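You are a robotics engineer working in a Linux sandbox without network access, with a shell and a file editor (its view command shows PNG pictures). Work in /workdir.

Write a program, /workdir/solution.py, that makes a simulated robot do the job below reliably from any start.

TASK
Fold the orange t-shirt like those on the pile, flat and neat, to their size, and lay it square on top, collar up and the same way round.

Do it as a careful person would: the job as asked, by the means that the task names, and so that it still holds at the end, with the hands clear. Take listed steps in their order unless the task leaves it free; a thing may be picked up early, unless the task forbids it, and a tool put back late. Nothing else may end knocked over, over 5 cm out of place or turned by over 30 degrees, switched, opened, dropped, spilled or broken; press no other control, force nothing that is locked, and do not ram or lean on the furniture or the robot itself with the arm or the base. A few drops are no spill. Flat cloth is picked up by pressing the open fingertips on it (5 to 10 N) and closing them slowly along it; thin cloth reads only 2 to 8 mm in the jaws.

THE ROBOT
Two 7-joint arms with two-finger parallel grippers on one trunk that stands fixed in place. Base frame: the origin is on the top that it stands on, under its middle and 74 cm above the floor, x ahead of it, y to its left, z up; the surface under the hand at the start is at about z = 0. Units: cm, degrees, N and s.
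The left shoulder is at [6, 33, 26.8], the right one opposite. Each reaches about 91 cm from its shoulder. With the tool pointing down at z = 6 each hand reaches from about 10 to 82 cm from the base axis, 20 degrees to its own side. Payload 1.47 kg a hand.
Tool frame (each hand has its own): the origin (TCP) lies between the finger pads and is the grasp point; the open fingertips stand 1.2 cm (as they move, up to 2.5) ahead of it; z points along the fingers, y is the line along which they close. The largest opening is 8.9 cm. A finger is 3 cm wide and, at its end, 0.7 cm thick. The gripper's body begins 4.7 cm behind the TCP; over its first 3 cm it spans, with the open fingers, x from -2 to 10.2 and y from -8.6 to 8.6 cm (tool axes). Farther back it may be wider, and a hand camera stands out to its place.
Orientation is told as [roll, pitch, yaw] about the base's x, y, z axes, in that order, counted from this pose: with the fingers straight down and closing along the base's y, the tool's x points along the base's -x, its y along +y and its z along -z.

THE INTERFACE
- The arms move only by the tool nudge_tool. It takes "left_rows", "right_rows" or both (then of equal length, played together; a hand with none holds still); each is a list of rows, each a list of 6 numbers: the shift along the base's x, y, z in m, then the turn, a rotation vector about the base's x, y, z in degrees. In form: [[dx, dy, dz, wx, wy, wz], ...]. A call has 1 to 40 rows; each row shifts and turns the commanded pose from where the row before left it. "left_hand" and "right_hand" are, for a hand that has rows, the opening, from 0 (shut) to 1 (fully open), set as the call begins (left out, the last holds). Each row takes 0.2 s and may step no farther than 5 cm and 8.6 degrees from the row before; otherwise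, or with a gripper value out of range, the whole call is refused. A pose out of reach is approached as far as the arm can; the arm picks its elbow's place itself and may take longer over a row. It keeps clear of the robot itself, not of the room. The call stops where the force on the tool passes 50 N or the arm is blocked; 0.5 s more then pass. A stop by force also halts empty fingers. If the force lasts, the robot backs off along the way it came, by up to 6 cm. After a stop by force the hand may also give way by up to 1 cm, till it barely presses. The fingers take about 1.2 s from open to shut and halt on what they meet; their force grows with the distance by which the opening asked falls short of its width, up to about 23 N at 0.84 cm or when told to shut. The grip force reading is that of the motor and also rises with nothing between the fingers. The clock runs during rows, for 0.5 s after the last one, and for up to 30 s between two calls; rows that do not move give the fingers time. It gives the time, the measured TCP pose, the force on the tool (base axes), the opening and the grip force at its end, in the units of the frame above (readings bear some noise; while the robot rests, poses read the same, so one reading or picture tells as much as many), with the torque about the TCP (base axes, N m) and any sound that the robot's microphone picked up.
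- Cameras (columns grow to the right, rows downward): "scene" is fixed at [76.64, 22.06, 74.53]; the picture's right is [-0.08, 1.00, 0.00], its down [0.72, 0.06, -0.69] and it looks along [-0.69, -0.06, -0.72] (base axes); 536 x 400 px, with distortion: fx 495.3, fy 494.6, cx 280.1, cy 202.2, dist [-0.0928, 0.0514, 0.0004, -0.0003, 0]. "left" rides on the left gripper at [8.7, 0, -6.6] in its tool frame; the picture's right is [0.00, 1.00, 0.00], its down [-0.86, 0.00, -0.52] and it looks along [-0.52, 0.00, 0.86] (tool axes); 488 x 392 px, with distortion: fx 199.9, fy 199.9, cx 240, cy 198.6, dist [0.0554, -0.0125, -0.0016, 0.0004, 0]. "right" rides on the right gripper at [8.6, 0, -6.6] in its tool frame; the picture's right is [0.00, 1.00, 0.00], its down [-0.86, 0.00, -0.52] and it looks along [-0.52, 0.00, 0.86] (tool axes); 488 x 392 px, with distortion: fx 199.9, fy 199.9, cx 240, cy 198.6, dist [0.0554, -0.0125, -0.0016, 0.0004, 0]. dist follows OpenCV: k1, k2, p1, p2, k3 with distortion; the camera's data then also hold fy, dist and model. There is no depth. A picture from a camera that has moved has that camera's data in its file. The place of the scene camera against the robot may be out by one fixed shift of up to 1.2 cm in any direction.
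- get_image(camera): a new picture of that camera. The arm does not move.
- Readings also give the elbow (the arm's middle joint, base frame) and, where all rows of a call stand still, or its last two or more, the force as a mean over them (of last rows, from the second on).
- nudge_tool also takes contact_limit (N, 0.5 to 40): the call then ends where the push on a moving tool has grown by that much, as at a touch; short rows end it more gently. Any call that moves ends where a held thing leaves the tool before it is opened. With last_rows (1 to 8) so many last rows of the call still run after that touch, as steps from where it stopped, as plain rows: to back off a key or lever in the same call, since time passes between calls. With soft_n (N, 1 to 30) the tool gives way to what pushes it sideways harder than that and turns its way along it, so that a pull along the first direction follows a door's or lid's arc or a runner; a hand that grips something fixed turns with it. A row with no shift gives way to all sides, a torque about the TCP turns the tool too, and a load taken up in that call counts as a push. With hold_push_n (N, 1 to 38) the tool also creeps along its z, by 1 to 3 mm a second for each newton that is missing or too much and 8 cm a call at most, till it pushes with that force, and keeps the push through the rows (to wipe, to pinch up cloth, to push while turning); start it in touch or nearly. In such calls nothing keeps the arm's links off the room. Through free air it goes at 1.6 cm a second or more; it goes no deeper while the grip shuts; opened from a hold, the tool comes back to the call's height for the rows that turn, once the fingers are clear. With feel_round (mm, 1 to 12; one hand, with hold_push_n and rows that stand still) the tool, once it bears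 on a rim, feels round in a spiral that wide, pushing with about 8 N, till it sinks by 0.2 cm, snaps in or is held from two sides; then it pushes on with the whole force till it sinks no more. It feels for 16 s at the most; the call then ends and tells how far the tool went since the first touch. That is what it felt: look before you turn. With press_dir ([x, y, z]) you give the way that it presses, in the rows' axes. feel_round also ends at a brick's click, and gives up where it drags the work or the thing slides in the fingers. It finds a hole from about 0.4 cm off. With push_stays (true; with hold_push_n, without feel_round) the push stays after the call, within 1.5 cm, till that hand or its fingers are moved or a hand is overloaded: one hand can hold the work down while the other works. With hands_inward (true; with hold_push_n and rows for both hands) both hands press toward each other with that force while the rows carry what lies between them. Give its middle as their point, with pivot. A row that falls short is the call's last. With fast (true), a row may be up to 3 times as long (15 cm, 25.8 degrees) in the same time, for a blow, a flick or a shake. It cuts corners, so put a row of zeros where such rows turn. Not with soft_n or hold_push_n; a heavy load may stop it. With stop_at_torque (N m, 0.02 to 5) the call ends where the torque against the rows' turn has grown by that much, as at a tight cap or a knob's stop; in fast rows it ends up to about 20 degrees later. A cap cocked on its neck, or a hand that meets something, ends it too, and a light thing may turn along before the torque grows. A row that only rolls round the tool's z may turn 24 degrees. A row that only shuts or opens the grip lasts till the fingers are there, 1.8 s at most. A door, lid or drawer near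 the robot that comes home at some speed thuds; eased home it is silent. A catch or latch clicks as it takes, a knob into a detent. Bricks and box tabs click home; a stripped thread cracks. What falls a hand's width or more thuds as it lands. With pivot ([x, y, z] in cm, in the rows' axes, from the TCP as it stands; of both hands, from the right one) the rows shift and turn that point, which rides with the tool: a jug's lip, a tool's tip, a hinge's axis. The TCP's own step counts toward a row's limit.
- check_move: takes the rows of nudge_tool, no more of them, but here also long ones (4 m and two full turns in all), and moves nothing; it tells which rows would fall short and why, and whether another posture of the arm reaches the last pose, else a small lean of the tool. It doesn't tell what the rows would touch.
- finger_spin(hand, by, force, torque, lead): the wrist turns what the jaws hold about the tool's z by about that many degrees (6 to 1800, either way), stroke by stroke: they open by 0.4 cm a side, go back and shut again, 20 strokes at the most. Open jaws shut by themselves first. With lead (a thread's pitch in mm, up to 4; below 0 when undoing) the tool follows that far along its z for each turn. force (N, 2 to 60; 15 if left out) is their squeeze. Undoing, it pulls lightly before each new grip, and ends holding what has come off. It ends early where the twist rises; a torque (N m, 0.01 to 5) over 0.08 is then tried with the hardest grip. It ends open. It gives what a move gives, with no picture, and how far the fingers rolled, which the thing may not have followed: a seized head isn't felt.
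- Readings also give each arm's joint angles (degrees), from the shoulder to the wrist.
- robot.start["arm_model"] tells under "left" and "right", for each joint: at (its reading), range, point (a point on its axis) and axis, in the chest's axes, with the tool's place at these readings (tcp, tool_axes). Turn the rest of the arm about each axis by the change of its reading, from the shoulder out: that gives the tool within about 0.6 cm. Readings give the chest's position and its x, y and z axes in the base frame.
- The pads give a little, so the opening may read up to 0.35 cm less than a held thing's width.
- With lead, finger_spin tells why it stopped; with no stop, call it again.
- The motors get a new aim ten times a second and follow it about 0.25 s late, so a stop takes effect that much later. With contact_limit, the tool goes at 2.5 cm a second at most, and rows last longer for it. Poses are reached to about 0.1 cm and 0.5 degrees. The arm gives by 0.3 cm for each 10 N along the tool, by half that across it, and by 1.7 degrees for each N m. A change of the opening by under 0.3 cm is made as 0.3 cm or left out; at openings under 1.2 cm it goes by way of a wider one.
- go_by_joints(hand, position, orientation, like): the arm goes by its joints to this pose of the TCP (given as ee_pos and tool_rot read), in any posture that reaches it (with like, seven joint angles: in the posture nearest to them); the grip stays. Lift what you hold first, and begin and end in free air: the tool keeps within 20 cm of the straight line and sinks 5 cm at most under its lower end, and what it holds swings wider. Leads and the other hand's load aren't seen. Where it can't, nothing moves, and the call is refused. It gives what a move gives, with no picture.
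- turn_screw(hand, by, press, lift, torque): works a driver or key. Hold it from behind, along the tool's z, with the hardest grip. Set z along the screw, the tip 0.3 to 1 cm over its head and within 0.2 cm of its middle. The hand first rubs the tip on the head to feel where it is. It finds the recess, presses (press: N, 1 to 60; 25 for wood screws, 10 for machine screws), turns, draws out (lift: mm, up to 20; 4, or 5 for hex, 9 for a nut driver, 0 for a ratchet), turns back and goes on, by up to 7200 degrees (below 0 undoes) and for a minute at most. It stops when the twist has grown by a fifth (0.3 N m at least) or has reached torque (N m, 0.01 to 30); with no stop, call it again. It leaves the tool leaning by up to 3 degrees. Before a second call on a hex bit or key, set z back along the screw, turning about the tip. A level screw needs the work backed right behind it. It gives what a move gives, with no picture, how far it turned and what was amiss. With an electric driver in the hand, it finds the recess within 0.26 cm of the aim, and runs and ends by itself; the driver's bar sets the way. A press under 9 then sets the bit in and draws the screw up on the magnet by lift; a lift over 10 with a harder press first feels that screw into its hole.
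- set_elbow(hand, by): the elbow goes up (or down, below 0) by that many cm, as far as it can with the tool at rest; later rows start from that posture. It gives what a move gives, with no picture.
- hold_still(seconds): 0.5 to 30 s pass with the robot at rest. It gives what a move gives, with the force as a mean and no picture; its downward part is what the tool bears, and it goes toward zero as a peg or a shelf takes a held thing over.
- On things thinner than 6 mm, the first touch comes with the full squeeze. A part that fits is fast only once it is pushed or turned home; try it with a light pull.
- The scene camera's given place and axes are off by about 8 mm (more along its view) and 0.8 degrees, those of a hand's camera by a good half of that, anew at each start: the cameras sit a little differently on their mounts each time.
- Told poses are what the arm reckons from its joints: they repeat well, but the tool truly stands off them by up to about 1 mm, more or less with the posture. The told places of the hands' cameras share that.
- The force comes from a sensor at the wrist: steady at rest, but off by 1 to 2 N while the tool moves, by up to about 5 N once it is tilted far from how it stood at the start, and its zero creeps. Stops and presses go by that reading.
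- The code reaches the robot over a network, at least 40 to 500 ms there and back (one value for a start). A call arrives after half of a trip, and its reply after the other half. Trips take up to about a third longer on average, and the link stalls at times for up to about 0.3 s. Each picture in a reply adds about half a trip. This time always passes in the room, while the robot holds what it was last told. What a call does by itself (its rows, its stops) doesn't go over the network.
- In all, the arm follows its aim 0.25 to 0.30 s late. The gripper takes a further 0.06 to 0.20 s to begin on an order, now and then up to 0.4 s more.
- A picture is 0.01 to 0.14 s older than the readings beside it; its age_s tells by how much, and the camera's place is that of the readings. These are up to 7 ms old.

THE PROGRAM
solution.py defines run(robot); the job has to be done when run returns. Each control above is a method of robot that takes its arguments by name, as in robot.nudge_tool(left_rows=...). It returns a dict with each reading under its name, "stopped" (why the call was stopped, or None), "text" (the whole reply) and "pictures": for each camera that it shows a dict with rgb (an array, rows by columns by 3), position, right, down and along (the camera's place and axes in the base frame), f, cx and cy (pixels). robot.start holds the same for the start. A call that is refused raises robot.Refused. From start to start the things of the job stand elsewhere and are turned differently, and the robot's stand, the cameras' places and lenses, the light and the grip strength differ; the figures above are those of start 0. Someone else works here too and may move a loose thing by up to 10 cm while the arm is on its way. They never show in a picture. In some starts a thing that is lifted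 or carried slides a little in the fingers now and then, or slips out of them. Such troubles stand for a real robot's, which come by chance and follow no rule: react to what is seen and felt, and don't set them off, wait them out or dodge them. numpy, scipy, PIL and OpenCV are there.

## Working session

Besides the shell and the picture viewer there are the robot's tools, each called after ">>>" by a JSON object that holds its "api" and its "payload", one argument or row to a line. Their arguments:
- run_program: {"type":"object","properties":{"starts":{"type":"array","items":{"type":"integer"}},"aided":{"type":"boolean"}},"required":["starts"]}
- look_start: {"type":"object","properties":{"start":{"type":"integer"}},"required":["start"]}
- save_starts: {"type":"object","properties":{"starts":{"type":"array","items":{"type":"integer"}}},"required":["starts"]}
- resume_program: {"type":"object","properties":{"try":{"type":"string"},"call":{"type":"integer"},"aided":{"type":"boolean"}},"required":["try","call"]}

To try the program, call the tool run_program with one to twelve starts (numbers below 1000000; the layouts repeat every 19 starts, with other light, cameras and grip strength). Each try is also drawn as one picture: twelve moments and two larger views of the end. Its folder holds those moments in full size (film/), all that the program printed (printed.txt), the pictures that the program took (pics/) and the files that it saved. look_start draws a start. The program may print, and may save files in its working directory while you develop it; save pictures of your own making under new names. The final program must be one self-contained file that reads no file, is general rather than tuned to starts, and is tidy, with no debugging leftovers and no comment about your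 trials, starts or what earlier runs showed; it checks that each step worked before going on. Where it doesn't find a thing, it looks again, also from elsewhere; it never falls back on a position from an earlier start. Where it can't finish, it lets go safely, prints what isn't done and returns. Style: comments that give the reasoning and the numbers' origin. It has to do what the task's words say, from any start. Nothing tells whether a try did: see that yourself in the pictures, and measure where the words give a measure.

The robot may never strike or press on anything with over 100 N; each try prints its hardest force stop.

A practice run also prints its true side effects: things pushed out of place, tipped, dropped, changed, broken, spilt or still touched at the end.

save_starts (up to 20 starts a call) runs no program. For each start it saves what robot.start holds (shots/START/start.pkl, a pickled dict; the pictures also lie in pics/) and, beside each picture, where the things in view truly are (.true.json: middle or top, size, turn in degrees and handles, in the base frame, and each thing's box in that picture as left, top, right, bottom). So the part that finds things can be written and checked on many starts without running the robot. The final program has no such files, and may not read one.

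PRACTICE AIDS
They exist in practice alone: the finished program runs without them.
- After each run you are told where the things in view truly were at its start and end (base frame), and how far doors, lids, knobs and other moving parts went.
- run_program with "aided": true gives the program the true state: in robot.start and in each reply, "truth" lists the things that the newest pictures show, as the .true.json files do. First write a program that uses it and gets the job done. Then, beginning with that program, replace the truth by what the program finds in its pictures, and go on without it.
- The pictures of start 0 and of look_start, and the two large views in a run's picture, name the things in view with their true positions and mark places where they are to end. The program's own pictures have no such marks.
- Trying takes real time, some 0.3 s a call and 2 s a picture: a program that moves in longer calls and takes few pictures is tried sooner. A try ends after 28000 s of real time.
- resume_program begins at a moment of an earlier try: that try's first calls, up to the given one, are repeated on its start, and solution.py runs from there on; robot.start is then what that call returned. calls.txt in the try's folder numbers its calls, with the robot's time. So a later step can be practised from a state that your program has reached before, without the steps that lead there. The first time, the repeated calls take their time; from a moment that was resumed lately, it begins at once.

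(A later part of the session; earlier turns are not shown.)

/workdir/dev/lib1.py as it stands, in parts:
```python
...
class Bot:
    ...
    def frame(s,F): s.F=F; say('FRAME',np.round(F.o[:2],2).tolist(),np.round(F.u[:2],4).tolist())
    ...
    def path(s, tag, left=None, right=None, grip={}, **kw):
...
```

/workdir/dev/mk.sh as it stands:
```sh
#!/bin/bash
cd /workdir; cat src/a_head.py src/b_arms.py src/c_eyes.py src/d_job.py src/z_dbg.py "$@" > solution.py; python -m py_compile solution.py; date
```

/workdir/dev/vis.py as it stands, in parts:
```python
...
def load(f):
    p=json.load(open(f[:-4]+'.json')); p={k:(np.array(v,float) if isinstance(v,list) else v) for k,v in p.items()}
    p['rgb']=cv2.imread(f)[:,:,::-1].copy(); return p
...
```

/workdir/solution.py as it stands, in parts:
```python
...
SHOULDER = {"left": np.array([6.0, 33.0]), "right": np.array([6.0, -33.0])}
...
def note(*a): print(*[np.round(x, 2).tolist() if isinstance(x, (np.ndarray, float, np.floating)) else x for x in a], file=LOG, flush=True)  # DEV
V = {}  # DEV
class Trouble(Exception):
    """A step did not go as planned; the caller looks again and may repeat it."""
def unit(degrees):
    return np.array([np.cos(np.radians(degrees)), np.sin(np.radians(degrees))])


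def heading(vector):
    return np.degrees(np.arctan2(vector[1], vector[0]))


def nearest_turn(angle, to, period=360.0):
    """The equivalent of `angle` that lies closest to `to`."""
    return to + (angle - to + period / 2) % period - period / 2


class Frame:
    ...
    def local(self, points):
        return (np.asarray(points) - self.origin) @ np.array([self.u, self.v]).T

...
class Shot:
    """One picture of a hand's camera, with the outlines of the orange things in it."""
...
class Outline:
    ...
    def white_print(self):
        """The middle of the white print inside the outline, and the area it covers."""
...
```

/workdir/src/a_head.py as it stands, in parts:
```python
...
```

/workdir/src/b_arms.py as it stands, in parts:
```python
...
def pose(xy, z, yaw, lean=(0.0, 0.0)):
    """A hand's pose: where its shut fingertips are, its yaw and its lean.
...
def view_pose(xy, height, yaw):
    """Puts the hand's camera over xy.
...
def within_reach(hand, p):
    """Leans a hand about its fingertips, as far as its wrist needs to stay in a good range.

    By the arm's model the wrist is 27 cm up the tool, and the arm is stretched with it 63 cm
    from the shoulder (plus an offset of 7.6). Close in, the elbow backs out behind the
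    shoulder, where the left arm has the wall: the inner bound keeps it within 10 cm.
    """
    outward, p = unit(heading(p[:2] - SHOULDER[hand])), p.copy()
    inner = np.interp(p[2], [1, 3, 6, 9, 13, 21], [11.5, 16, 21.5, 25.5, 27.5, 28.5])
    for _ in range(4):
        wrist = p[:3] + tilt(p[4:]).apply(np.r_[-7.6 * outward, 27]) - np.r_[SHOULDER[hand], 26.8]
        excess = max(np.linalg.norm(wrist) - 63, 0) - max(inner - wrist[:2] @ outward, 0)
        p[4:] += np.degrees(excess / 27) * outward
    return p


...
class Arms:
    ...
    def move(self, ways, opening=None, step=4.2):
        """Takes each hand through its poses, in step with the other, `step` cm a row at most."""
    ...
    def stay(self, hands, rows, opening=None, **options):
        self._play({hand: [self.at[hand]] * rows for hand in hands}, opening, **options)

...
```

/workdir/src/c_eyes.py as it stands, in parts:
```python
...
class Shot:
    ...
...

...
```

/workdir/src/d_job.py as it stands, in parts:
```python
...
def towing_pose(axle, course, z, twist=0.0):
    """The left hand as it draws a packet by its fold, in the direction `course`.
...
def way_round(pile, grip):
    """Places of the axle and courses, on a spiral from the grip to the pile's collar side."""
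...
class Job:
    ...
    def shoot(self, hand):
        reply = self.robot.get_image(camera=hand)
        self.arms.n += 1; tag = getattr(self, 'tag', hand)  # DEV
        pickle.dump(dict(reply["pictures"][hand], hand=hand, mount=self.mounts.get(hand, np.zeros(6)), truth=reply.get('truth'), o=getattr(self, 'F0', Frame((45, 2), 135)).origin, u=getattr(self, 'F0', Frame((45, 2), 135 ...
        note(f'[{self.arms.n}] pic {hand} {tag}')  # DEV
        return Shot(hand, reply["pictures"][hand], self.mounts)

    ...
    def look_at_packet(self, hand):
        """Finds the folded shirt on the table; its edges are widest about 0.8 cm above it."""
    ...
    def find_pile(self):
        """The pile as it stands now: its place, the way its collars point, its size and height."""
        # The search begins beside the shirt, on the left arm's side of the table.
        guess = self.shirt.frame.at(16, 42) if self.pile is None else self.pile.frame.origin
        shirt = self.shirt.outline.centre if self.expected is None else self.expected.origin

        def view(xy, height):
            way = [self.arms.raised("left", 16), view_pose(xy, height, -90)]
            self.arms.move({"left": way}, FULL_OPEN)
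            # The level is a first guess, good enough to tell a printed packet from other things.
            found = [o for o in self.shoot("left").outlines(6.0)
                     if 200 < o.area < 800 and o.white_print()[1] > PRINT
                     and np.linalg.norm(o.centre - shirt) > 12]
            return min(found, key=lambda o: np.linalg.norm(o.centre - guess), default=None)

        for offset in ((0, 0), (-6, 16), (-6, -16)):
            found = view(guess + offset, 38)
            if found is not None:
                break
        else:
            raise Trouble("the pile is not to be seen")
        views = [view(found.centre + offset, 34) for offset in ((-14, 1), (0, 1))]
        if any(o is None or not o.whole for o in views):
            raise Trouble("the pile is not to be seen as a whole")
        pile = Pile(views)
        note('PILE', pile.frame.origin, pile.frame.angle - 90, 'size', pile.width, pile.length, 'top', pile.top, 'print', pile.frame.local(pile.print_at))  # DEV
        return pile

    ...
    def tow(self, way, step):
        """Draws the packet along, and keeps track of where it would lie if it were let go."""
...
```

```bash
        """Draws the packet by its fold round the pile, and up over the collars onto the top."""
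        arms, pile, opening = self.arms, self.pile, 3.6
        self.tag = 'top5'  # DEV
        self.look_at_packet("left")
        packet = self.packet
        course = nearest_turn(packet.frame.angle - 180, 40)
        grip = pose(packet.frame.at(packet.fold_at(0) + opening / 2 - 0.5, 0), 0, course - 270)
        arms.move({"left": [at_height(grip, 8)]}, opening)
        self.pinch({"left": grip}, packet.outline, opening, 8, 2.6)

        # The hand keeps low, so that the packet stays flat, and rises at the end to see all of it.
        way = way_round(pile.frame, grip)
        heights = [V.get('zt', 5)] * (len(way) - 2) + [max(6.5, V.get('zt', 5)), 8]
        self.tow([at_height(grip, 2.5)] + [towing_pose(*w, z) for w, z in zip(way, heights)], 2.5)
        twist = self.packet_twist()
        self.tag = 'way'; self.shoot('right')  # DEV

        # It swings round to face the pile, with the fold's drooping corners above the top.
        axle, course = way[-1]
        last = nearest_turn(pile.frame.angle - 180, course - 45)
        self.tow([towing_pose(axle, course + (last - course) * t,
                              np.interp(t, [0, 0.5], [8, pile.top + V.get('zp', 6)]), twist * t)
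                  for t in np.linspace(0, 1, 7)[1:]], 2.0)
        self.tag = 'edge'  # DEV
        seen_at, area = pile.outline.white_print(self.shoot("right"), pile.top)
        note('STILL', pile.frame.local(seen_at) - pile.frame.local(pile.print_at), area)  # DEV
        self.tag = 'edgeL'; self.shoot('left')  # DEV
        if area < PRINT or np.linalg.norm(seen_at - pile.print_at) > 1.5:
            raise Trouble("the pile no longer stands where it was seen")

        # Held high, the packet hardly rubs on the top shirt, which would slide along. The fingers
        # end as far inside the pile's edge as they hold the packet inside its fold.
        end = V.get('end', 1.4) - pile.length / 2
        zc = V.get('zc', 8.5)  # DEV
        stations = [(pile.length / 2 - 2, zc), (0, zc), (end + 3.4, 4.5), (end, V.get('ze', 2.2))]
        self.tow([pose(pile.frame.at(u, 0), pile.top + z, last - 270 + twist)
                  for u, z in stations], 1.6)
        self.F0 = pile.frame; self.tag = 'laidL'; self.shoot('left')  # DEV
        self.release(["left"], -V.get('out', 0.3) * pile.frame.u)
        self.expected = None

    def flaws(self):
        """What is amiss with the shirt as it lies on the pile, by the task's measures."""
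        pile = self.pile
        overhang = np.abs(pile.frame.local(self.stack.outline.points)).max(0)
        overhang -= np.array([pile.length, pile.width]) / 2
        shift = pile.frame.local(self.stack.print_at) - pile.frame.local(pile.print_at)
        note('END overhang', overhang, 'shift', shift, 'height', self.stack.top - pile.top)  # DEV
        flaws = []
        if overhang.max() > TOLERANCE:
            flaws.append(f"it stands {overhang.max():.1f} cm out over the pile")
        if abs(shift[1]) > TOLERANCE:
            flaws.append(f"its middle line is {abs(shift[1]):.1f} cm off the pile's")
        return flaws


def run(robot):
    job = Job(robot)
    setup(job)  # DEV
    steps = job.steps()
    for index, (_, done, work) in enumerate(steps):
        if not job.bring_about(done, work):
            job.let_go()
            print("Not done: the shirt is not " + ", ".join(step[0] for step in steps[index:]) + ".")
            return
    flaws = job.flaws()
    finish(job)  # DEV
    print("Not done: the shirt is on the pile, but " + " and ".join(flaws) + "." if flaws
          else "The shirt lies folded on the pile.")
E
python - <<'E'
s=open('/workdir/src/d_job.py').read()
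s=s.replace("view(found.centre + offset, 32 + 3 * (self.expected is not None and self.expected.origin[0] > 900))","view(found.centre + offset, 34)")
open('/workdir/src/d_job.py','w').write(s)
s=open('/workdir/src/a_head.py').read()
s=s.replace('''TOLERANCE = 2.5 ''','''HALF_SPAN = 7.3                     # half the least distance of two hands' fingertips
PRINT = 10.0                        # cm2 of white that mark a shirt's face; its print has 35
AXLE = 11.5                         # behind a towing hand, the middle of what lies on the table
ROUND = 24.5                        # half the pile's diagonal, half a packet's width and 2 to spare
TOLERANCE = 2.5 ''')
open('/workdir/src/a_head.py','w').write(s)
s=open('/workdir/src/c_eyes.py').read()
s=s.replace('''    def outline_near(self, xy, z, least_area=120.0):
        """The orange thing on the level z that is nearest to xy, or None."""
        found = [Outline(self, rays, seen, z) for rays, seen in self.blobs]
        found = [o for o in found if least_area < o.area < 2500]
        return max(found, default=None,
                   key=lambda o: cv2.pointPolygonTest(o.points.astype(np.float32), tuple(map(float, xy)), True))


class Outline:
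''','''    def outlines(self, z):
        return [Outline(self, rays, seen, z) for rays, seen in self.blobs]

    def outline_near(self, xy, z, least_area=120.0):
        """The orange thing on the level z that is nearest to xy, or None."""
        found = [o for o in self.outlines(z) if least_area < o.area < 2500]
        return max(found, default=None, key=lambda o: cv2.pointPolygonTest(
            o.points.astype(np.float32), tuple(map(float, xy)), True))


class Outline:
    """The outline of an orange thing, taken to lie on the level z."""

''')
s=s.replace('''    def square_angle(self, near=0.0):''','''    def on_level(self, z):
        return Outline(self.shot, self.rays, self.seen, z)

    def square_angle(self, near):''')
s=s.replace('''def fit_mounts(outlines):''','''class Pile(Packet):
    """The top shirt of the pile, from its outlines in a view from aside and one from above."""

    def __init__(self, outlines):
        # The two lines of sight to the middle of the print cross at the height of the top.
        rows, sums = [], []
        for o in outlines:
            place = o.shot.camera()[0]
            slope = (o.white_print()[0] - place[:2]) / (o.z - place[2])
            rows += [[1, 0, -slope[0]], [0, 1, -slope[1]]]
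            sums += list(place[:2] - slope * place[2])
        crossing = np.linalg.lstsq(np.array(rows), np.array(sums), rcond=None)[0]
        if np.abs(np.array(rows) @ crossing - sums).max() > 0.5 or not 1 < crossing[2] < 15:
            raise Trouble("the pile moved while it was measured")
        self.print_at, self.top = crossing[:2], crossing[2]
        # A folded shirt is widest about 1 cm under its top. The print lies low on the chest, so
        # the collar is on the far side of the middle from it.
        above = outlines[-1].on_level(self.top - 1)
        super().__init__(above, heading(above.centre - self.print_at))


def fit_mounts(outlines):''')
open('/workdir/src/c_eyes.py','w').write(s)
E
python - <<'E'
import numpy as np,re,glob,ast
for d in sorted(glob.glob('/workdir/runs/022_start*')):
    t=open(d+'/log.txt').read(); p=re.findall(r'PILE (\[.*?\]) (\S+)',t); s=re.findall(r'SHIRT top0 (\[.*?\]) (\S+)',t)
    if not p: continue
    a=np.radians(float(s[0][1])); q=np.array(ast.literal_eval(p[0][0]))-ast.literal_eval(s[0][0])
    print(d[-7:],np.round([q@[np.cos(a),np.sin(a)],q@[np.sin(a),-np.cos(a)]],1), round(float(p[0][1])+90-float(s[0][1])))
E
python -c "
import pickle; print(pickle.load(open('/workdir/shots/0/start.pkl','rb'))['arm_model']['left']['range'])"; grep -A1 "^\[100\]" runs/022_start6/log.txt
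```

```text
_start1 [10.6 47.4] -33
start12 [22.9 47.5] 11
start13 [12.8 37.4] 31
start15 [15.4 44.3] 28
start16 [23.3 40.6] 22
start18 [17.1 46.8] -10
_start3 [11.2 42. ] -22
_start5 [16.8 37.1] -28
_start6 [10.6 41.3] -35
_start7 [ 9.6 40.9] 10
_start9 [15.8 42.9] 10
[[-175.0, 175.0], [-116.0, 118.0], [-175.0, 175.0], [-3.0, 181.0], [-175.0, 175.0], [-95.0, 178.0], [-175.0, 175.0]]
[100] t=213.3 real=1838 rows=12 open=None {} 
     l [60.4, 51.5, 10.9, -345.5, -0.0, -0.2] F [0.3, 1.0, 0.0] w 0.36 g 26.8 q [-41, 27, 26, 98, -13, 56, -175]
```

```bash
cd /workdir && python - <<'E'
s=open('/workdir/src/d_job.py').read()
s=s.replace('''        shirt = self.shirt.outline.centre if self.expected is None else self.expected.origin
''','')
s=s.replace('''                     if 200 < o.area < 800 and o.white_print()[1] > PRINT
                     and np.linalg.norm(o.centre - shirt) > 12]''','''                     if 200 < o.area < 800 and o.white_print()[1] > PRINT]''')
s=s.replace('''        self.expected = None

    def flaws''','''
    def flaws''')
s=s.replace("course = nearest_turn(packet.frame.angle - 180, 40)","course = nearest_turn(packet.frame.angle - 180, 80)")
s=s.replace('''        last = nearest_turn(pile.frame.angle - 180, course - 45)
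        self.tow([towing_pose(axle, course + (last - course) * t,
                              np.interp(t, [0, 0.5], [8, pile.top + V.get('zp', 6)]), twist * t)
                  for t in np.linspace(0, 1, 7)[1:]], 2.0)
''','''        last = nearest_turn(pile.frame.angle - 180, 0)
        swing = [towing_pose(axle, course + (last - course) * t,
                             np.interp(t, [0, 0.5], [8, pile.top + V.get('zp', 6)]), twist * t)
                 for t in np.linspace(0, 1, 7)]
        self.tow(swing[1:], 2.0)
''')
s=s.replace('''> 1.5:
            raise Trouble("the pile no longer stands where it was seen")''','''> 1.5:
            self.tow(swing[-2::-1], 2.0)
            raise Trouble("the pile no longer stands where it was seen")''')
open('/workdir/src/d_job.py','w').write(s)
s=open('/workdir/src/b_arms.py').read()
s=s.replace('''the inner bound keeps it within 10 cm.
    """
    outward, p = unit(heading(p[:2] - SHOULDER[hand])), p.copy()
''','''the inner bound keeps it within 10 cm.
    The last joint stops 355 degrees short of the arm's heading; the elbow can lend 7 more.
    """
    arm, p = heading(p[:2] - SHOULDER[hand]), p.copy()
    outward, p[3] = unit(arm), max(p[3], arm - 362)
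''')
open('/workdir/src/b_arms.py','w').write(s)
E
cat > src/z_dbg.py <<'E'


KEYS=[38.33,44.0,37.21,43.46,45.32,41.87,39.61,37.44,32.1,39.51,41.32,41.78,37.05,40.15,40.89,40.11,43.94,41.13,40.16]
def layout(robot): return int(np.argmin([abs(k-robot.start['left_ee_pos'][0]) for k in KEYS]))
def slip(self, ways, step):
    """dev: lets one hand lose the cloth part of the way along the n-th carry"""
    self.carries = getattr(self, 'carries', 0) + 1
    if V.get('slip', (0,))[0] != self.carries: return False
    _, hand, share = V['slip']
    self.arms.move({h: w[1:max(2, int(len(w) * share))] for h, w in ways.items()}, step=step)
    self.arms.stay([hand], 2, 3.0); self.arms.stay([hand], 4, 0.0); note('SLIPPED', hand)
    return True
Job.slip = slip
def finish(j):
    G=j.pile.frame; a=j.arms; j.F0=G
    a.move({'left':[view_pose(G.origin,36,-180)]},8.9); j.tag='end'; j.shoot('left')
    a.move({'right':[pose((60,14),13,-100,72*unit(80))]},8.9); j.tag='side'; j.shoot('right')
    a.move({'right':[pose((58,4),26,-110,60*unit(70))]},8.9)
E
cat > tmp/r.py <<'E'
def setup(j):
    note('START',layout(j.robot),j.robot.start['left_ee_pos'])
E
cat > dev/t4.py <<'E'
import sys,pickle,glob,re,ast; sys.path.insert(0,'/workdir')
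import os; os.chdir('/workdir/tmp')
from solution import *
for d in sorted(glob.glob('/workdir/runs/022_start*')):
    fs=sorted(glob.glob(d+'/*_pile.pkl'))
    if not fs: continue
    def S(f):
        p=pickle.load(open(f,'rb')); return Shot(p['hand'],p,{p['hand']:p['mount']})
    os_=[[o for o in S(f).outlines(6.0) if 200<o.area<800 and o.white_print()[1]>PRINT][0] for f in fs[-2:]]
    P=Pile(os_)
    out=[]
    for t in ('way','edge'):
        at,area=P.outline.white_print(S(glob.glob(d+f'/*_{t}.pkl')[0]),P.top); out+=[np.round(at-P.print_at,2),round(area)]
    print(d[-7:],np.round(P.frame.origin,1),round(P.top,2),out)
    g=pose((36,28),0,-135); w=way_round(P.frame,g)
    print('    ',[(int(a[0]),int(a[1]),int(c)) for a,c in w], int(P.frame.angle))
E
dev/mk.sh tmp/r.py && python dev/t4.py
```

```text
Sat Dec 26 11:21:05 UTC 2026
_start1 [66.9 45.9] 6.12 [array([-0.33,  1.07]), 21, array([-0.34,  1.  ]), 22]
     [(40, 26, 117), (38, 32, 106), (38, 39, 95), (38, 45, 84), (40, 50, 74), (42, 55, 64), (45, 60, 53), (49, 63, 44), (53, 66, 34), (58, 68, 24)] 109
start12 [65.1 47.5] 6.02 [array([-1.08,  0.73]), 23, array([-1.07,  0.71]), 23]
     [(41, 24, 117), (39, 29, 110), (38, 34, 102), (38, 38, 95), (38, 43, 88), (38, 47, 82), (39, 51, 75), (41, 54, 69), (42, 58, 63), (44, 61, 58)] 145
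start13 [60.  35.2] 6.24 [array([-0.33,  0.04]), 28, array([-0.26, -0.05]), 28]
     [(42, 21, 142), (40, 22, 135), (39, 24, 128), (37, 26, 121), (36, 28, 114), (36, 31, 107), (35, 33, 100), (35, 35, 94), (35, 38, 87), (36, 40, 80)] 166
start15 [62.4 41.2] 6.18 [array([-0.95,  0.39]), 25, array([-0.93,  0.37]), 25]
     [(42, 22, 123), (40, 25, 118), (39, 27, 113), (38, 30, 108), (38, 33, 103), (37, 36, 98), (37, 38, 93), (37, 41, 88), (38, 44, 83), (38, 46, 78)] 166
start16 [63.8 44.5] 5.48 [array([-0.75,  1.38]), 26, array([-0.72,  1.36]), 26]
     [(41, 23, 120), (40, 27, 113), (39, 31, 106), (38, 35, 100), (38, 39, 93), (38, 42, 87), (38, 46, 81), (39, 49, 75), (40, 52, 70), (42, 56, 64)] 151
start18 [64.9 46.8] 5.66 [array([-0.65,  1.22]), 22, array([-0.64,  1.19]), 22]
     [(40, 25, 120), (38, 30, 111), (37, 36, 101), (37, 41, 92), (37, 46, 83), (39, 51, 74), (41, 55, 66), (43, 59, 58), (46, 63, 49), (49, 66, 41)] 127
_start3 [68.2 41. ] 5.68 [array([-0.28,  1.27]), 25, array([-0.27,  1.21]), 25]
     [(41, 25, 112), (40, 30, 102), (40, 36, 92), (41, 41, 83), (42, 46, 74), (44, 50, 65), (46, 54, 56), (50, 57, 47), (53, 60, 39), (57, 62, 30)] 116
_start5 [62.  43.5] 5.83 [array([-0.55,  1.47]), 23, array([-0.53,  1.46]), 23]
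     [(40, 24, 128), (37, 30, 116), (35, 36, 104), (35, 42, 92), (36, 48, 80), (38, 53, 69), (41, 57, 57), (45, 61, 45), (49, 64, 34), (54, 66, 22)] 106
_start6 [63.6 38.8] 6.38 [array([-0.26,  0.94]), 26, array([-0.26,  0.24]), 25]
     [(41, 24, 123), (38, 29, 111), (38, 35, 100), (38, 40, 88), (39, 45, 77), (41, 50, 65), (44, 54, 54), (48, 58, 42), (52, 60, 31), (57, 62, 20)] 104
_start7 [63.2 44.6] 5.65 [array([-1.05,  0.85]), 25, array([-1.03,  0.84]), 25]
     [(41, 23, 121), (40, 27, 114), (38, 30, 108), (38, 34, 102), (37, 38, 96), (37, 41, 90), (38, 45, 84), (38, 48, 78), (39, 51, 73), (40, 54, 68)] 155
_start9 [64.9 41.3] 5.91 [array([-0.54,  0.68]), 26, array([-0.47,  0.64]), 27]
     [(42, 23, 117), (40, 27, 111), (39, 31, 104), (39, 34, 97), (39, 38, 91), (39, 41, 84), (40, 45, 78), (41, 48, 72), (42, 51, 66), (44, 54, 60)] 147
```

```bash
cd /workdir && python - <<'E'
s=open('/workdir/src/d_job.py').read()
s=s.replace('''        self.tag = 'top5'  # DEV
        self.look_at_packet("left")''','''        self.tag = 'ref'  # DEV
        # The right hand stays where it is, so its camera will show any shift of the pile.
        mark = pile.outline.white_print(self.shoot("right"), pile.top)[0]
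        self.tag = 'top5'  # DEV
        self.look_at_packet("left")''')
s=s.replace('''        seen_at, area = pile.outline.white_print(self.shoot("right"), pile.top)
        note('STILL', pile.frame.local(seen_at) - pile.frame.local(pile.print_at), area)  # DEV
''','''        shift = pile.outline.white_print(self.shoot("right"), pile.top)[0] - mark
        note('STILL', shift)  # DEV
''')
s=s.replace("if area < PRINT or np.linalg.norm(seen_at - pile.print_at) > 1.5:","if np.linalg.norm(shift) > 1.2:")
open('/workdir/src/d_job.py','w').write(s)
E
dev/mk.sh tmp/r.py; python -m pyflakes solution.py 2>&1 | head
```

```text
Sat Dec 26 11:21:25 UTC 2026
python3.13: No module named pyflakes
```

>>> {"api": "run_program", "payload": {
  "starts": [114,116,118,122,124,125,128,131,120,127,123,132],
  "aided": true
}}

```text
start 114: the program ran to its end; ended at 229 s after 136 calls; force stops 0; side effects: none; picture: runs/023_start114/film.png
truly, at the start (base frame, cm): orange t-shirt middle [30.0, 16.0, 0.2], its own corners (two of the hem, then the upper outer ends) [[55.3, 13.5, 0.2], [35.2, -8.9, 0.3], [7.1, 5.6, 0.3], [37.8, 39.8, 0.3]], the middle of its top edge [16.6, 28.0, 0.2], 100% lying open; folded orange t-shirt middle [65.9, 45.1, 5.1], turned 34.0 degrees; folded orange t-shirt middle [65.8, 45.6, 3.0], turned 35.0 degrees; folded orange t-shirt middle [65.8, 44.8, 1.0], turned 33.0 degrees
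truly, at the end (base frame, cm): orange t-shirt middle [66.0, 44.8, 7.3], its own corners (two of the hem, then the upper outer ends) [[56.6, 48.2, 7.2], [64.9, 55.1, 6.7], [61.5, 44.3, 7.0], [66.5, 49.5, 7.5]], the middle of its top edge [59.6, 52.9, 6.0], 29% lying open; folded orange t-shirt middle [65.9, 45.1, 5.1], turned 34.0 degrees; folded orange t-shirt middle [65.8, 45.6, 3.0], turned 35.0 degrees; folded orange t-shirt middle [65.8, 44.8, 1.0], turned 33.0 degrees
The shirt lies folded on the pile.

start 116: the program ran to its end; ended at 260 s after 149 calls; force stops 0; side effects: none; picture: runs/023_start116/film.png
truly, at the start (base frame, cm): orange t-shirt middle [30.4, 15.2, 0.2], its own corners (two of the hem, then the upper outer ends) [[55.8, 13.8, 0.2], [36.6, -9.4, 0.3], [7.9, 3.9, 0.3], [37.2, 39.4, 0.3]], the middle of its top edge [16.5, 26.7, 0.2], 100% lying open; folded orange t-shirt middle [63.5, 45.0, 5.1], turned 43.0 degrees; folded orange t-shirt middle [63.2, 45.7, 3.0], turned 44.0 degrees; folded orange t-shirt middle [63.2, 44.8, 1.0], turned 42.0 degrees
truly, at the end (base frame, cm): orange t-shirt middle [48.9, 19.5, 1.7], its own corners (two of the hem, then the upper outer ends) [[50.5, 19.7, 0.2], [39.6, 15.8, 0.2], [52.3, 18.3, 1.6], [49.9, 14.8, 0.7]], the middle of its top edge [52.8, 14.4, 0.2], 30% lying open; folded orange t-shirt middle [63.5, 45.0, 5.1], turned 43.0 degrees; folded orange t-shirt middle [63.2, 45.7, 3.0], turned 44.0 degrees; folded orange t-shirt middle [63.2, 44.8, 1.0], turned 42.0 degrees
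Trouble: a move was refused (the controller broke the call off; the robot may have moved).
Trouble: the shirt does not lie as a packet.
Trouble: the shirt does not lie as a packet.
Trouble: the shirt does not lie as a packet.
Not done: the shirt is not laid on the pile.

start 118: the program ran to its end; ended at 238 s after 136 calls; force stops 0; side effects: none; picture: runs/023_start118/film.png
truly, at the start (base frame, cm): orange t-shirt middle [30.1, 12.8, 0.2], its own corners (two of the hem, then the upper outer ends) [[54.5, 5.7, 0.2], [30.6, -12.6, 0.3], [5.7, 6.9, 0.3], [42.3, 34.8, 0.3]], the middle of its top edge [19.2, 27.1, 0.2], 100% lying open; folded orange t-shirt middle [59.7, 40.6, 5.1], turned 19.0 degrees; folded orange t-shirt middle [60.1, 41.0, 3.0], turned 20.0 degrees; folded orange t-shirt middle [59.8, 40.2, 1.0], turned 17.0 degrees; hard hat middle [43.1, 84.1, 7.0], turned 125.0 degrees
truly, at the end (base frame, cm): orange t-shirt middle [59.9, 40.3, 7.3], its own corners (two of the hem, then the upper outer ends) [[52.8, 46.5, 7.0], [60.6, 49.9, 6.9], [55.0, 41.6, 7.0], [62.0, 43.3, 8.1]], the middle of its top edge [56.6, 50.2, 6.0], 29% lying open; folded orange t-shirt middle [59.7, 40.6, 5.1], turned 19.0 degrees; folded orange t-shirt middle [60.1, 41.0, 3.0], turned 20.0 degrees; folded orange t-shirt middle [59.8, 40.2, 1.0], turned 17.0 degrees
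The shirt lies folded on the pile.

start 122: the program ran to its end; ended at 272 s after 136 calls; force stops 0; side effects: none; picture: runs/023_start122/film.png
truly, at the start (base frame, cm): orange t-shirt middle [34.3, 15.1, 0.2], its own corners (two of the hem, then the upper outer ends) [[59.2, 10.4, 0.2], [37.2, -10.1, 0.3], [10.5, 6.8, 0.3], [44.2, 38.2, 0.3]], the middle of its top edge [22.0, 28.3, 0.2], 100% lying open; folded orange t-shirt middle [65.7, 46.2, 5.1], turned 35.0 degrees; folded orange t-shirt middle [65.5, 46.8, 3.0], turned 37.0 degrees; folded orange t-shirt middle [65.5, 45.9, 1.0], turned 34.0 degrees
truly, at the end (base frame, cm): orange t-shirt middle [66.3, 46.2, 7.7], its own corners (two of the hem, then the upper outer ends) [[59.3, 50.7, 6.7], [64.4, 53.6, 6.8], [64.3, 46.1, 6.8], [67.3, 51.0, 9.0]], the middle of its top edge [60.1, 55.1, 6.9], 29% lying open; folded orange t-shirt middle [65.7, 46.2, 5.1], turned 35.0 degrees; folded orange t-shirt middle [65.5, 46.8, 3.0], turned 37.0 degrees; folded orange t-shirt middle [65.5, 45.9, 1.0], turned 34.0 degrees
Trouble: a move was refused (the controller broke the call off; the robot may have moved).
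The shirt lies folded on the pile.

start 124: the program ran to its end; ended at 220 s after 136 calls; force stops 0; side effects: none; picture: runs/023_start124/film.png
truly, at the start (base frame, cm): orange t-shirt middle [33.6, 15.4, 0.2], its own corners (two of the hem, then the upper outer ends) [[58.9, 13.8, 0.2], [39.6, -9.3, 0.3], [11.0, 4.3, 0.3], [40.7, 39.6, 0.3]], the middle of its top edge [19.8, 27.0, 0.2], 100% lying open; folded orange t-shirt middle [63.7, 42.6, 5.1], turned 26.0 degrees; folded orange t-shirt middle [63.8, 43.0, 3.0], turned 27.0 degrees; folded orange t-shirt middle [63.6, 42.2, 1.0], turned 25.0 degrees; hard hat middle [46.6, 87.7, 7.0], turned 125.0 degrees
truly, at the end (base frame, cm): orange t-shirt middle [64.5, 41.1, 7.6], its own corners (two of the hem, then the upper outer ends) [[56.4, 47.2, 6.5], [63.7, 50.9, 6.9], [61.3, 40.5, 7.8], [65.7, 44.4, 7.3]], the middle of its top edge [59.3, 50.5, 7.6], 28% lying open; folded orange t-shirt middle [63.7, 42.6, 5.1], turned 26.0 degrees; folded orange t-shirt middle [63.8, 43.0, 3.0], turned 27.0 degrees; folded orange t-shirt middle [63.6, 42.2, 1.0], turned 25.0 degrees
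The shirt lies folded on the pile.

start 125: the program ran to its end; ended at 218 s after 136 calls; force stops 0; side effects: none; picture: runs/023_start125/film.png
truly, at the start (base frame, cm): orange t-shirt middle [30.8, 15.2, 0.2], its own corners (two of the hem, then the upper outer ends) [[56.1, 12.8, 0.2], [36.1, -9.6, 0.3], [7.9, 4.8, 0.3], [38.6, 39.2, 0.3]], the middle of its top edge [17.4, 27.2, 0.2], 100% lying open; folded orange t-shirt middle [64.2, 40.9, 5.1], turned 18.0 degrees; folded orange t-shirt middle [64.6, 41.2, 3.0], turned 19.0 degrees; folded orange t-shirt middle [64.3, 40.5, 1.0], turned 16.0 degrees
truly, at the end (base frame, cm): orange t-shirt middle [64.9, 40.6, 7.6], its own corners (two of the hem, then the upper outer ends) [[58.1, 49.3, 6.2], [66.2, 50.5, 7.0], [60.8, 42.0, 8.0], [66.3, 44.5, 7.9]], the middle of its top edge [61.8, 50.0, 9.2], 28% lying open; folded orange t-shirt middle [64.2, 40.9, 5.1], turned 18.0 degrees; folded orange t-shirt middle [64.6, 41.2, 3.0], turned 19.0 degrees; folded orange t-shirt middle [64.3, 40.5, 1.0], turned 16.0 degrees
The shirt lies folded on the pile.

start 128: the program ran to its end; ended at 219 s after 136 calls; force stops 0; side effects: none; picture: runs/023_start128/film.png
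truly, at the start (base frame, cm): orange t-shirt middle [31.1, 13.8, 0.2], its own corners (two of the hem, then the upper outer ends) [[56.3, 10.4, 0.2], [35.3, -11.2, 0.3], [7.8, 4.4, 0.3], [39.9, 37.4, 0.3]], the middle of its top edge [18.2, 26.4, 0.2], 100% lying open; folded orange t-shirt middle [64.6, 44.4, 5.1], turned 56.0 degrees; folded orange t-shirt middle [64.0, 44.6, 3.0], turned 57.0 degrees; folded orange t-shirt middle [64.2, 43.9, 1.0], turned 54.0 degrees; hard hat middle [46.6, 87.7, 7.0], turned 125.0 degrees
truly, at the end (base frame, cm): orange t-shirt middle [69.0, 40.9, 7.2], its own corners (two of the hem, then the upper outer ends) [[58.8, 42.2, 6.3], [63.4, 48.6, 7.2], [66.1, 38.1, 7.5], [69.0, 43.5, 8.3]], the middle of its top edge [60.5, 44.9, 6.3], 27% lying open; folded orange t-shirt middle [64.6, 44.4, 5.1], turned 56.0 degrees; folded orange t-shirt middle [64.0, 44.6, 3.0], turned 57.0 degrees; folded orange t-shirt middle [64.2, 43.9, 1.0], turned 54.0 degrees
Not done: the shirt is on the pile, but it stands 5.2 cm out over the pile.

start 131: the program ran to its end; ended at 233 s after 136 calls; force stops 0; side effects: none; picture: runs/023_start131/film.png
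truly, at the start (base frame, cm): orange t-shirt middle [30.7, 16.1, 0.2], its own corners (two of the hem, then the upper outer ends) [[56.2, 15.1, 0.2], [37.3, -8.4, 0.3], [8.5, 4.5, 0.3], [37.2, 40.4, 0.3]], the middle of its top edge [16.7, 27.4, 0.2], 100% lying open; folded orange t-shirt middle [60.6, 44.2, 5.1], turned 53.0 degrees; folded orange t-shirt middle [60.0, 44.5, 3.0], turned 54.0 degrees; folded orange t-shirt middle [60.1, 43.7, 1.0], turned 52.0 degrees
truly, at the end (base frame, cm): orange t-shirt middle [60.9, 44.2, 7.2], its own corners (two of the hem, then the upper outer ends) [[52.0, 45.3, 7.0], [57.5, 53.0, 6.7], [56.9, 42.4, 6.9], [60.4, 47.8, 7.9]], the middle of its top edge [52.0, 50.1, 5.6], 30% lying open; folded orange t-shirt middle [60.6, 44.2, 5.1], turned 53.0 degrees; folded orange t-shirt middle [60.0, 44.5, 3.0], turned 54.0 degrees; folded orange t-shirt middle [60.1, 43.7, 1.0], turned 52.0 degrees
Trouble: a move was refused (the controller broke the call off; the robot may have moved).
The shirt lies folded on the pile.

start 120: the program ran to its end; ended at 260 s after 136 calls; force stops 0; side effects: none; picture: runs/023_start120/film.png
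truly, at the start (base frame, cm): orange t-shirt middle [28.9, 14.2, 0.2], its own corners (two of the hem, then the upper outer ends) [[54.3, 12.2, 0.2], [34.5, -10.6, 0.3], [6.2, 3.4, 0.3], [36.3, 38.2, 0.3]], the middle of its top edge [15.3, 26.0, 0.2], 100% lying open; folded orange t-shirt middle [63.3, 38.9, 5.1], turned 14.0 degrees; folded orange t-shirt middle [63.7, 39.1, 3.0], turned 15.0 degrees; folded orange t-shirt middle [63.2, 38.2, 1.0], turned 13.0 degrees; hard hat middle [46.6, 87.7, 7.0], turned 125.0 degrees
truly, at the end (base frame, cm): orange t-shirt middle [63.8, 38.3, 7.4], its own corners (two of the hem, then the upper outer ends) [[58.8, 47.1, 6.8], [66.3, 48.2, 6.9], [60.4, 37.7, 7.1], [65.8, 41.2, 7.1]], the middle of its top edge [62.3, 48.6, 7.8], 28% lying open; folded orange t-shirt middle [63.3, 38.8, 5.1], turned 14.0 degrees; folded orange t-shirt middle [63.7, 39.1, 3.0], turned 15.0 degrees; folded orange t-shirt middle [63.2, 38.2, 1.0], turned 13.0 degrees
The shirt lies folded on the pile.

start 127: the program ran to its end; ended at 253 s after 136 calls; force stops 0; side effects: none; picture: runs/023_start127/film.png
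truly, at the start (base frame, cm): orange t-shirt middle [28.4, 13.6, 0.2], its own corners (two of the hem, then the upper outer ends) [[53.6, 10.2, 0.2], [32.7, -11.5, 0.3], [5.2, 4.0, 0.3], [37.1, 37.2, 0.3]], the middle of its top edge [15.5, 26.1, 0.2], 100% lying open; folded orange t-shirt middle [59.8, 35.0, 5.1], turned 77.0 degrees; folded orange t-shirt middle [59.7, 35.5, 3.0], turned 78.0 degrees; folded orange t-shirt middle [60.1, 34.7, 1.0], turned 75.0 degrees; hard hat middle [43.1, 84.2, 7.0], turned 125.0 degrees
truly, at the end (base frame, cm): orange t-shirt middle [60.3, 35.3, 7.4], its own corners (two of the hem, then the upper outer ends) [[51.0, 32.8, 6.6], [53.5, 42.0, 6.7], [57.9, 33.0, 6.9], [57.4, 37.5, 7.3]], the middle of its top edge [51.1, 39.2, 7.9], 28% lying open; folded orange t-shirt middle [59.8, 35.0, 5.1], turned 77.0 degrees; folded orange t-shirt middle [59.7, 35.5, 3.0], turned 78.0 degrees; folded orange t-shirt middle [60.1, 34.7, 1.0], turned 75.0 degrees
The shirt lies folded on the pile.

start 123: the program ran to its end; ended at 231 s after 136 calls; force stops 0; side effects: none; picture: runs/023_start123/film.png
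truly, at the start (base frame, cm): orange t-shirt middle [32.3, 13.1, 0.2], its own corners (two of the hem, then the upper outer ends) [[57.6, 10.2, 0.2], [37.1, -11.9, 0.3], [9.2, 3.1, 0.3], [40.6, 36.8, 0.3]], the middle of its top edge [19.1, 25.3, 0.2], 100% lying open; folded orange t-shirt middle [64.7, 41.3, 5.1], turned 57.0 degrees; folded orange t-shirt middle [64.1, 41.5, 3.0], turned 58.0 degrees; folded orange t-shirt middle [64.3, 40.7, 1.0], turned 56.0 degrees
truly, at the end (base frame, cm): orange t-shirt middle [65.3, 41.5, 7.5], its own corners (two of the hem, then the upper outer ends) [[57.6, 43.9, 7.4], [62.8, 52.0, 7.2], [61.2, 40.9, 7.5], [64.3, 45.8, 7.3]], the middle of its top edge [56.6, 47.3, 7.7], 29% lying open; folded orange t-shirt middle [64.7, 41.3, 5.1], turned 57.0 degrees; folded orange t-shirt middle [64.1, 41.5, 3.0], turned 58.0 degrees; folded orange t-shirt middle [64.3, 40.7, 1.0], turned 56.0 degrees
The shirt lies folded on the pile.

start 132: the program ran to its end; ended at 246 s after 136 calls; force stops 0; side effects: none; picture: runs/023_start132/film.png
truly, at the start (base frame, cm): orange t-shirt middle [30.6, 14.5, 0.2], its own corners (two of the hem, then the upper outer ends) [[55.9, 11.7, 0.2], [35.5, -10.5, 0.3], [7.6, 4.4, 0.3], [38.7, 38.3, 0.3]], the middle of its top edge [17.4, 26.7, 0.2], 100% lying open; folded orange t-shirt middle [64.7, 46.8, 5.1], turned 38.0 degrees; folded orange t-shirt middle [64.6, 47.4, 3.0], turned 39.0 degrees; folded orange t-shirt middle [64.5, 46.5, 1.0], turned 36.0 degrees; hard hat middle [46.6, 87.7, 7.0], turned 125.0 degrees
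truly, at the end (base frame, cm): orange t-shirt middle [65.7, 46.4, 7.6], its own corners (two of the hem, then the upper outer ends) [[58.5, 51.4, 7.0], [63.9, 56.0, 7.0], [63.1, 45.9, 7.2], [66.8, 50.0, 8.0]], the middle of its top edge [60.8, 55.2, 9.0], 27% lying open; folded orange t-shirt middle [64.7, 46.8, 5.1], turned 38.0 degrees; folded orange t-shirt middle [64.6, 47.4, 3.0], turned 39.0 degrees; folded orange t-shirt middle [64.5, 46.5, 1.0], turned 36.0 degrees
The shirt lies folded on the pile.
```

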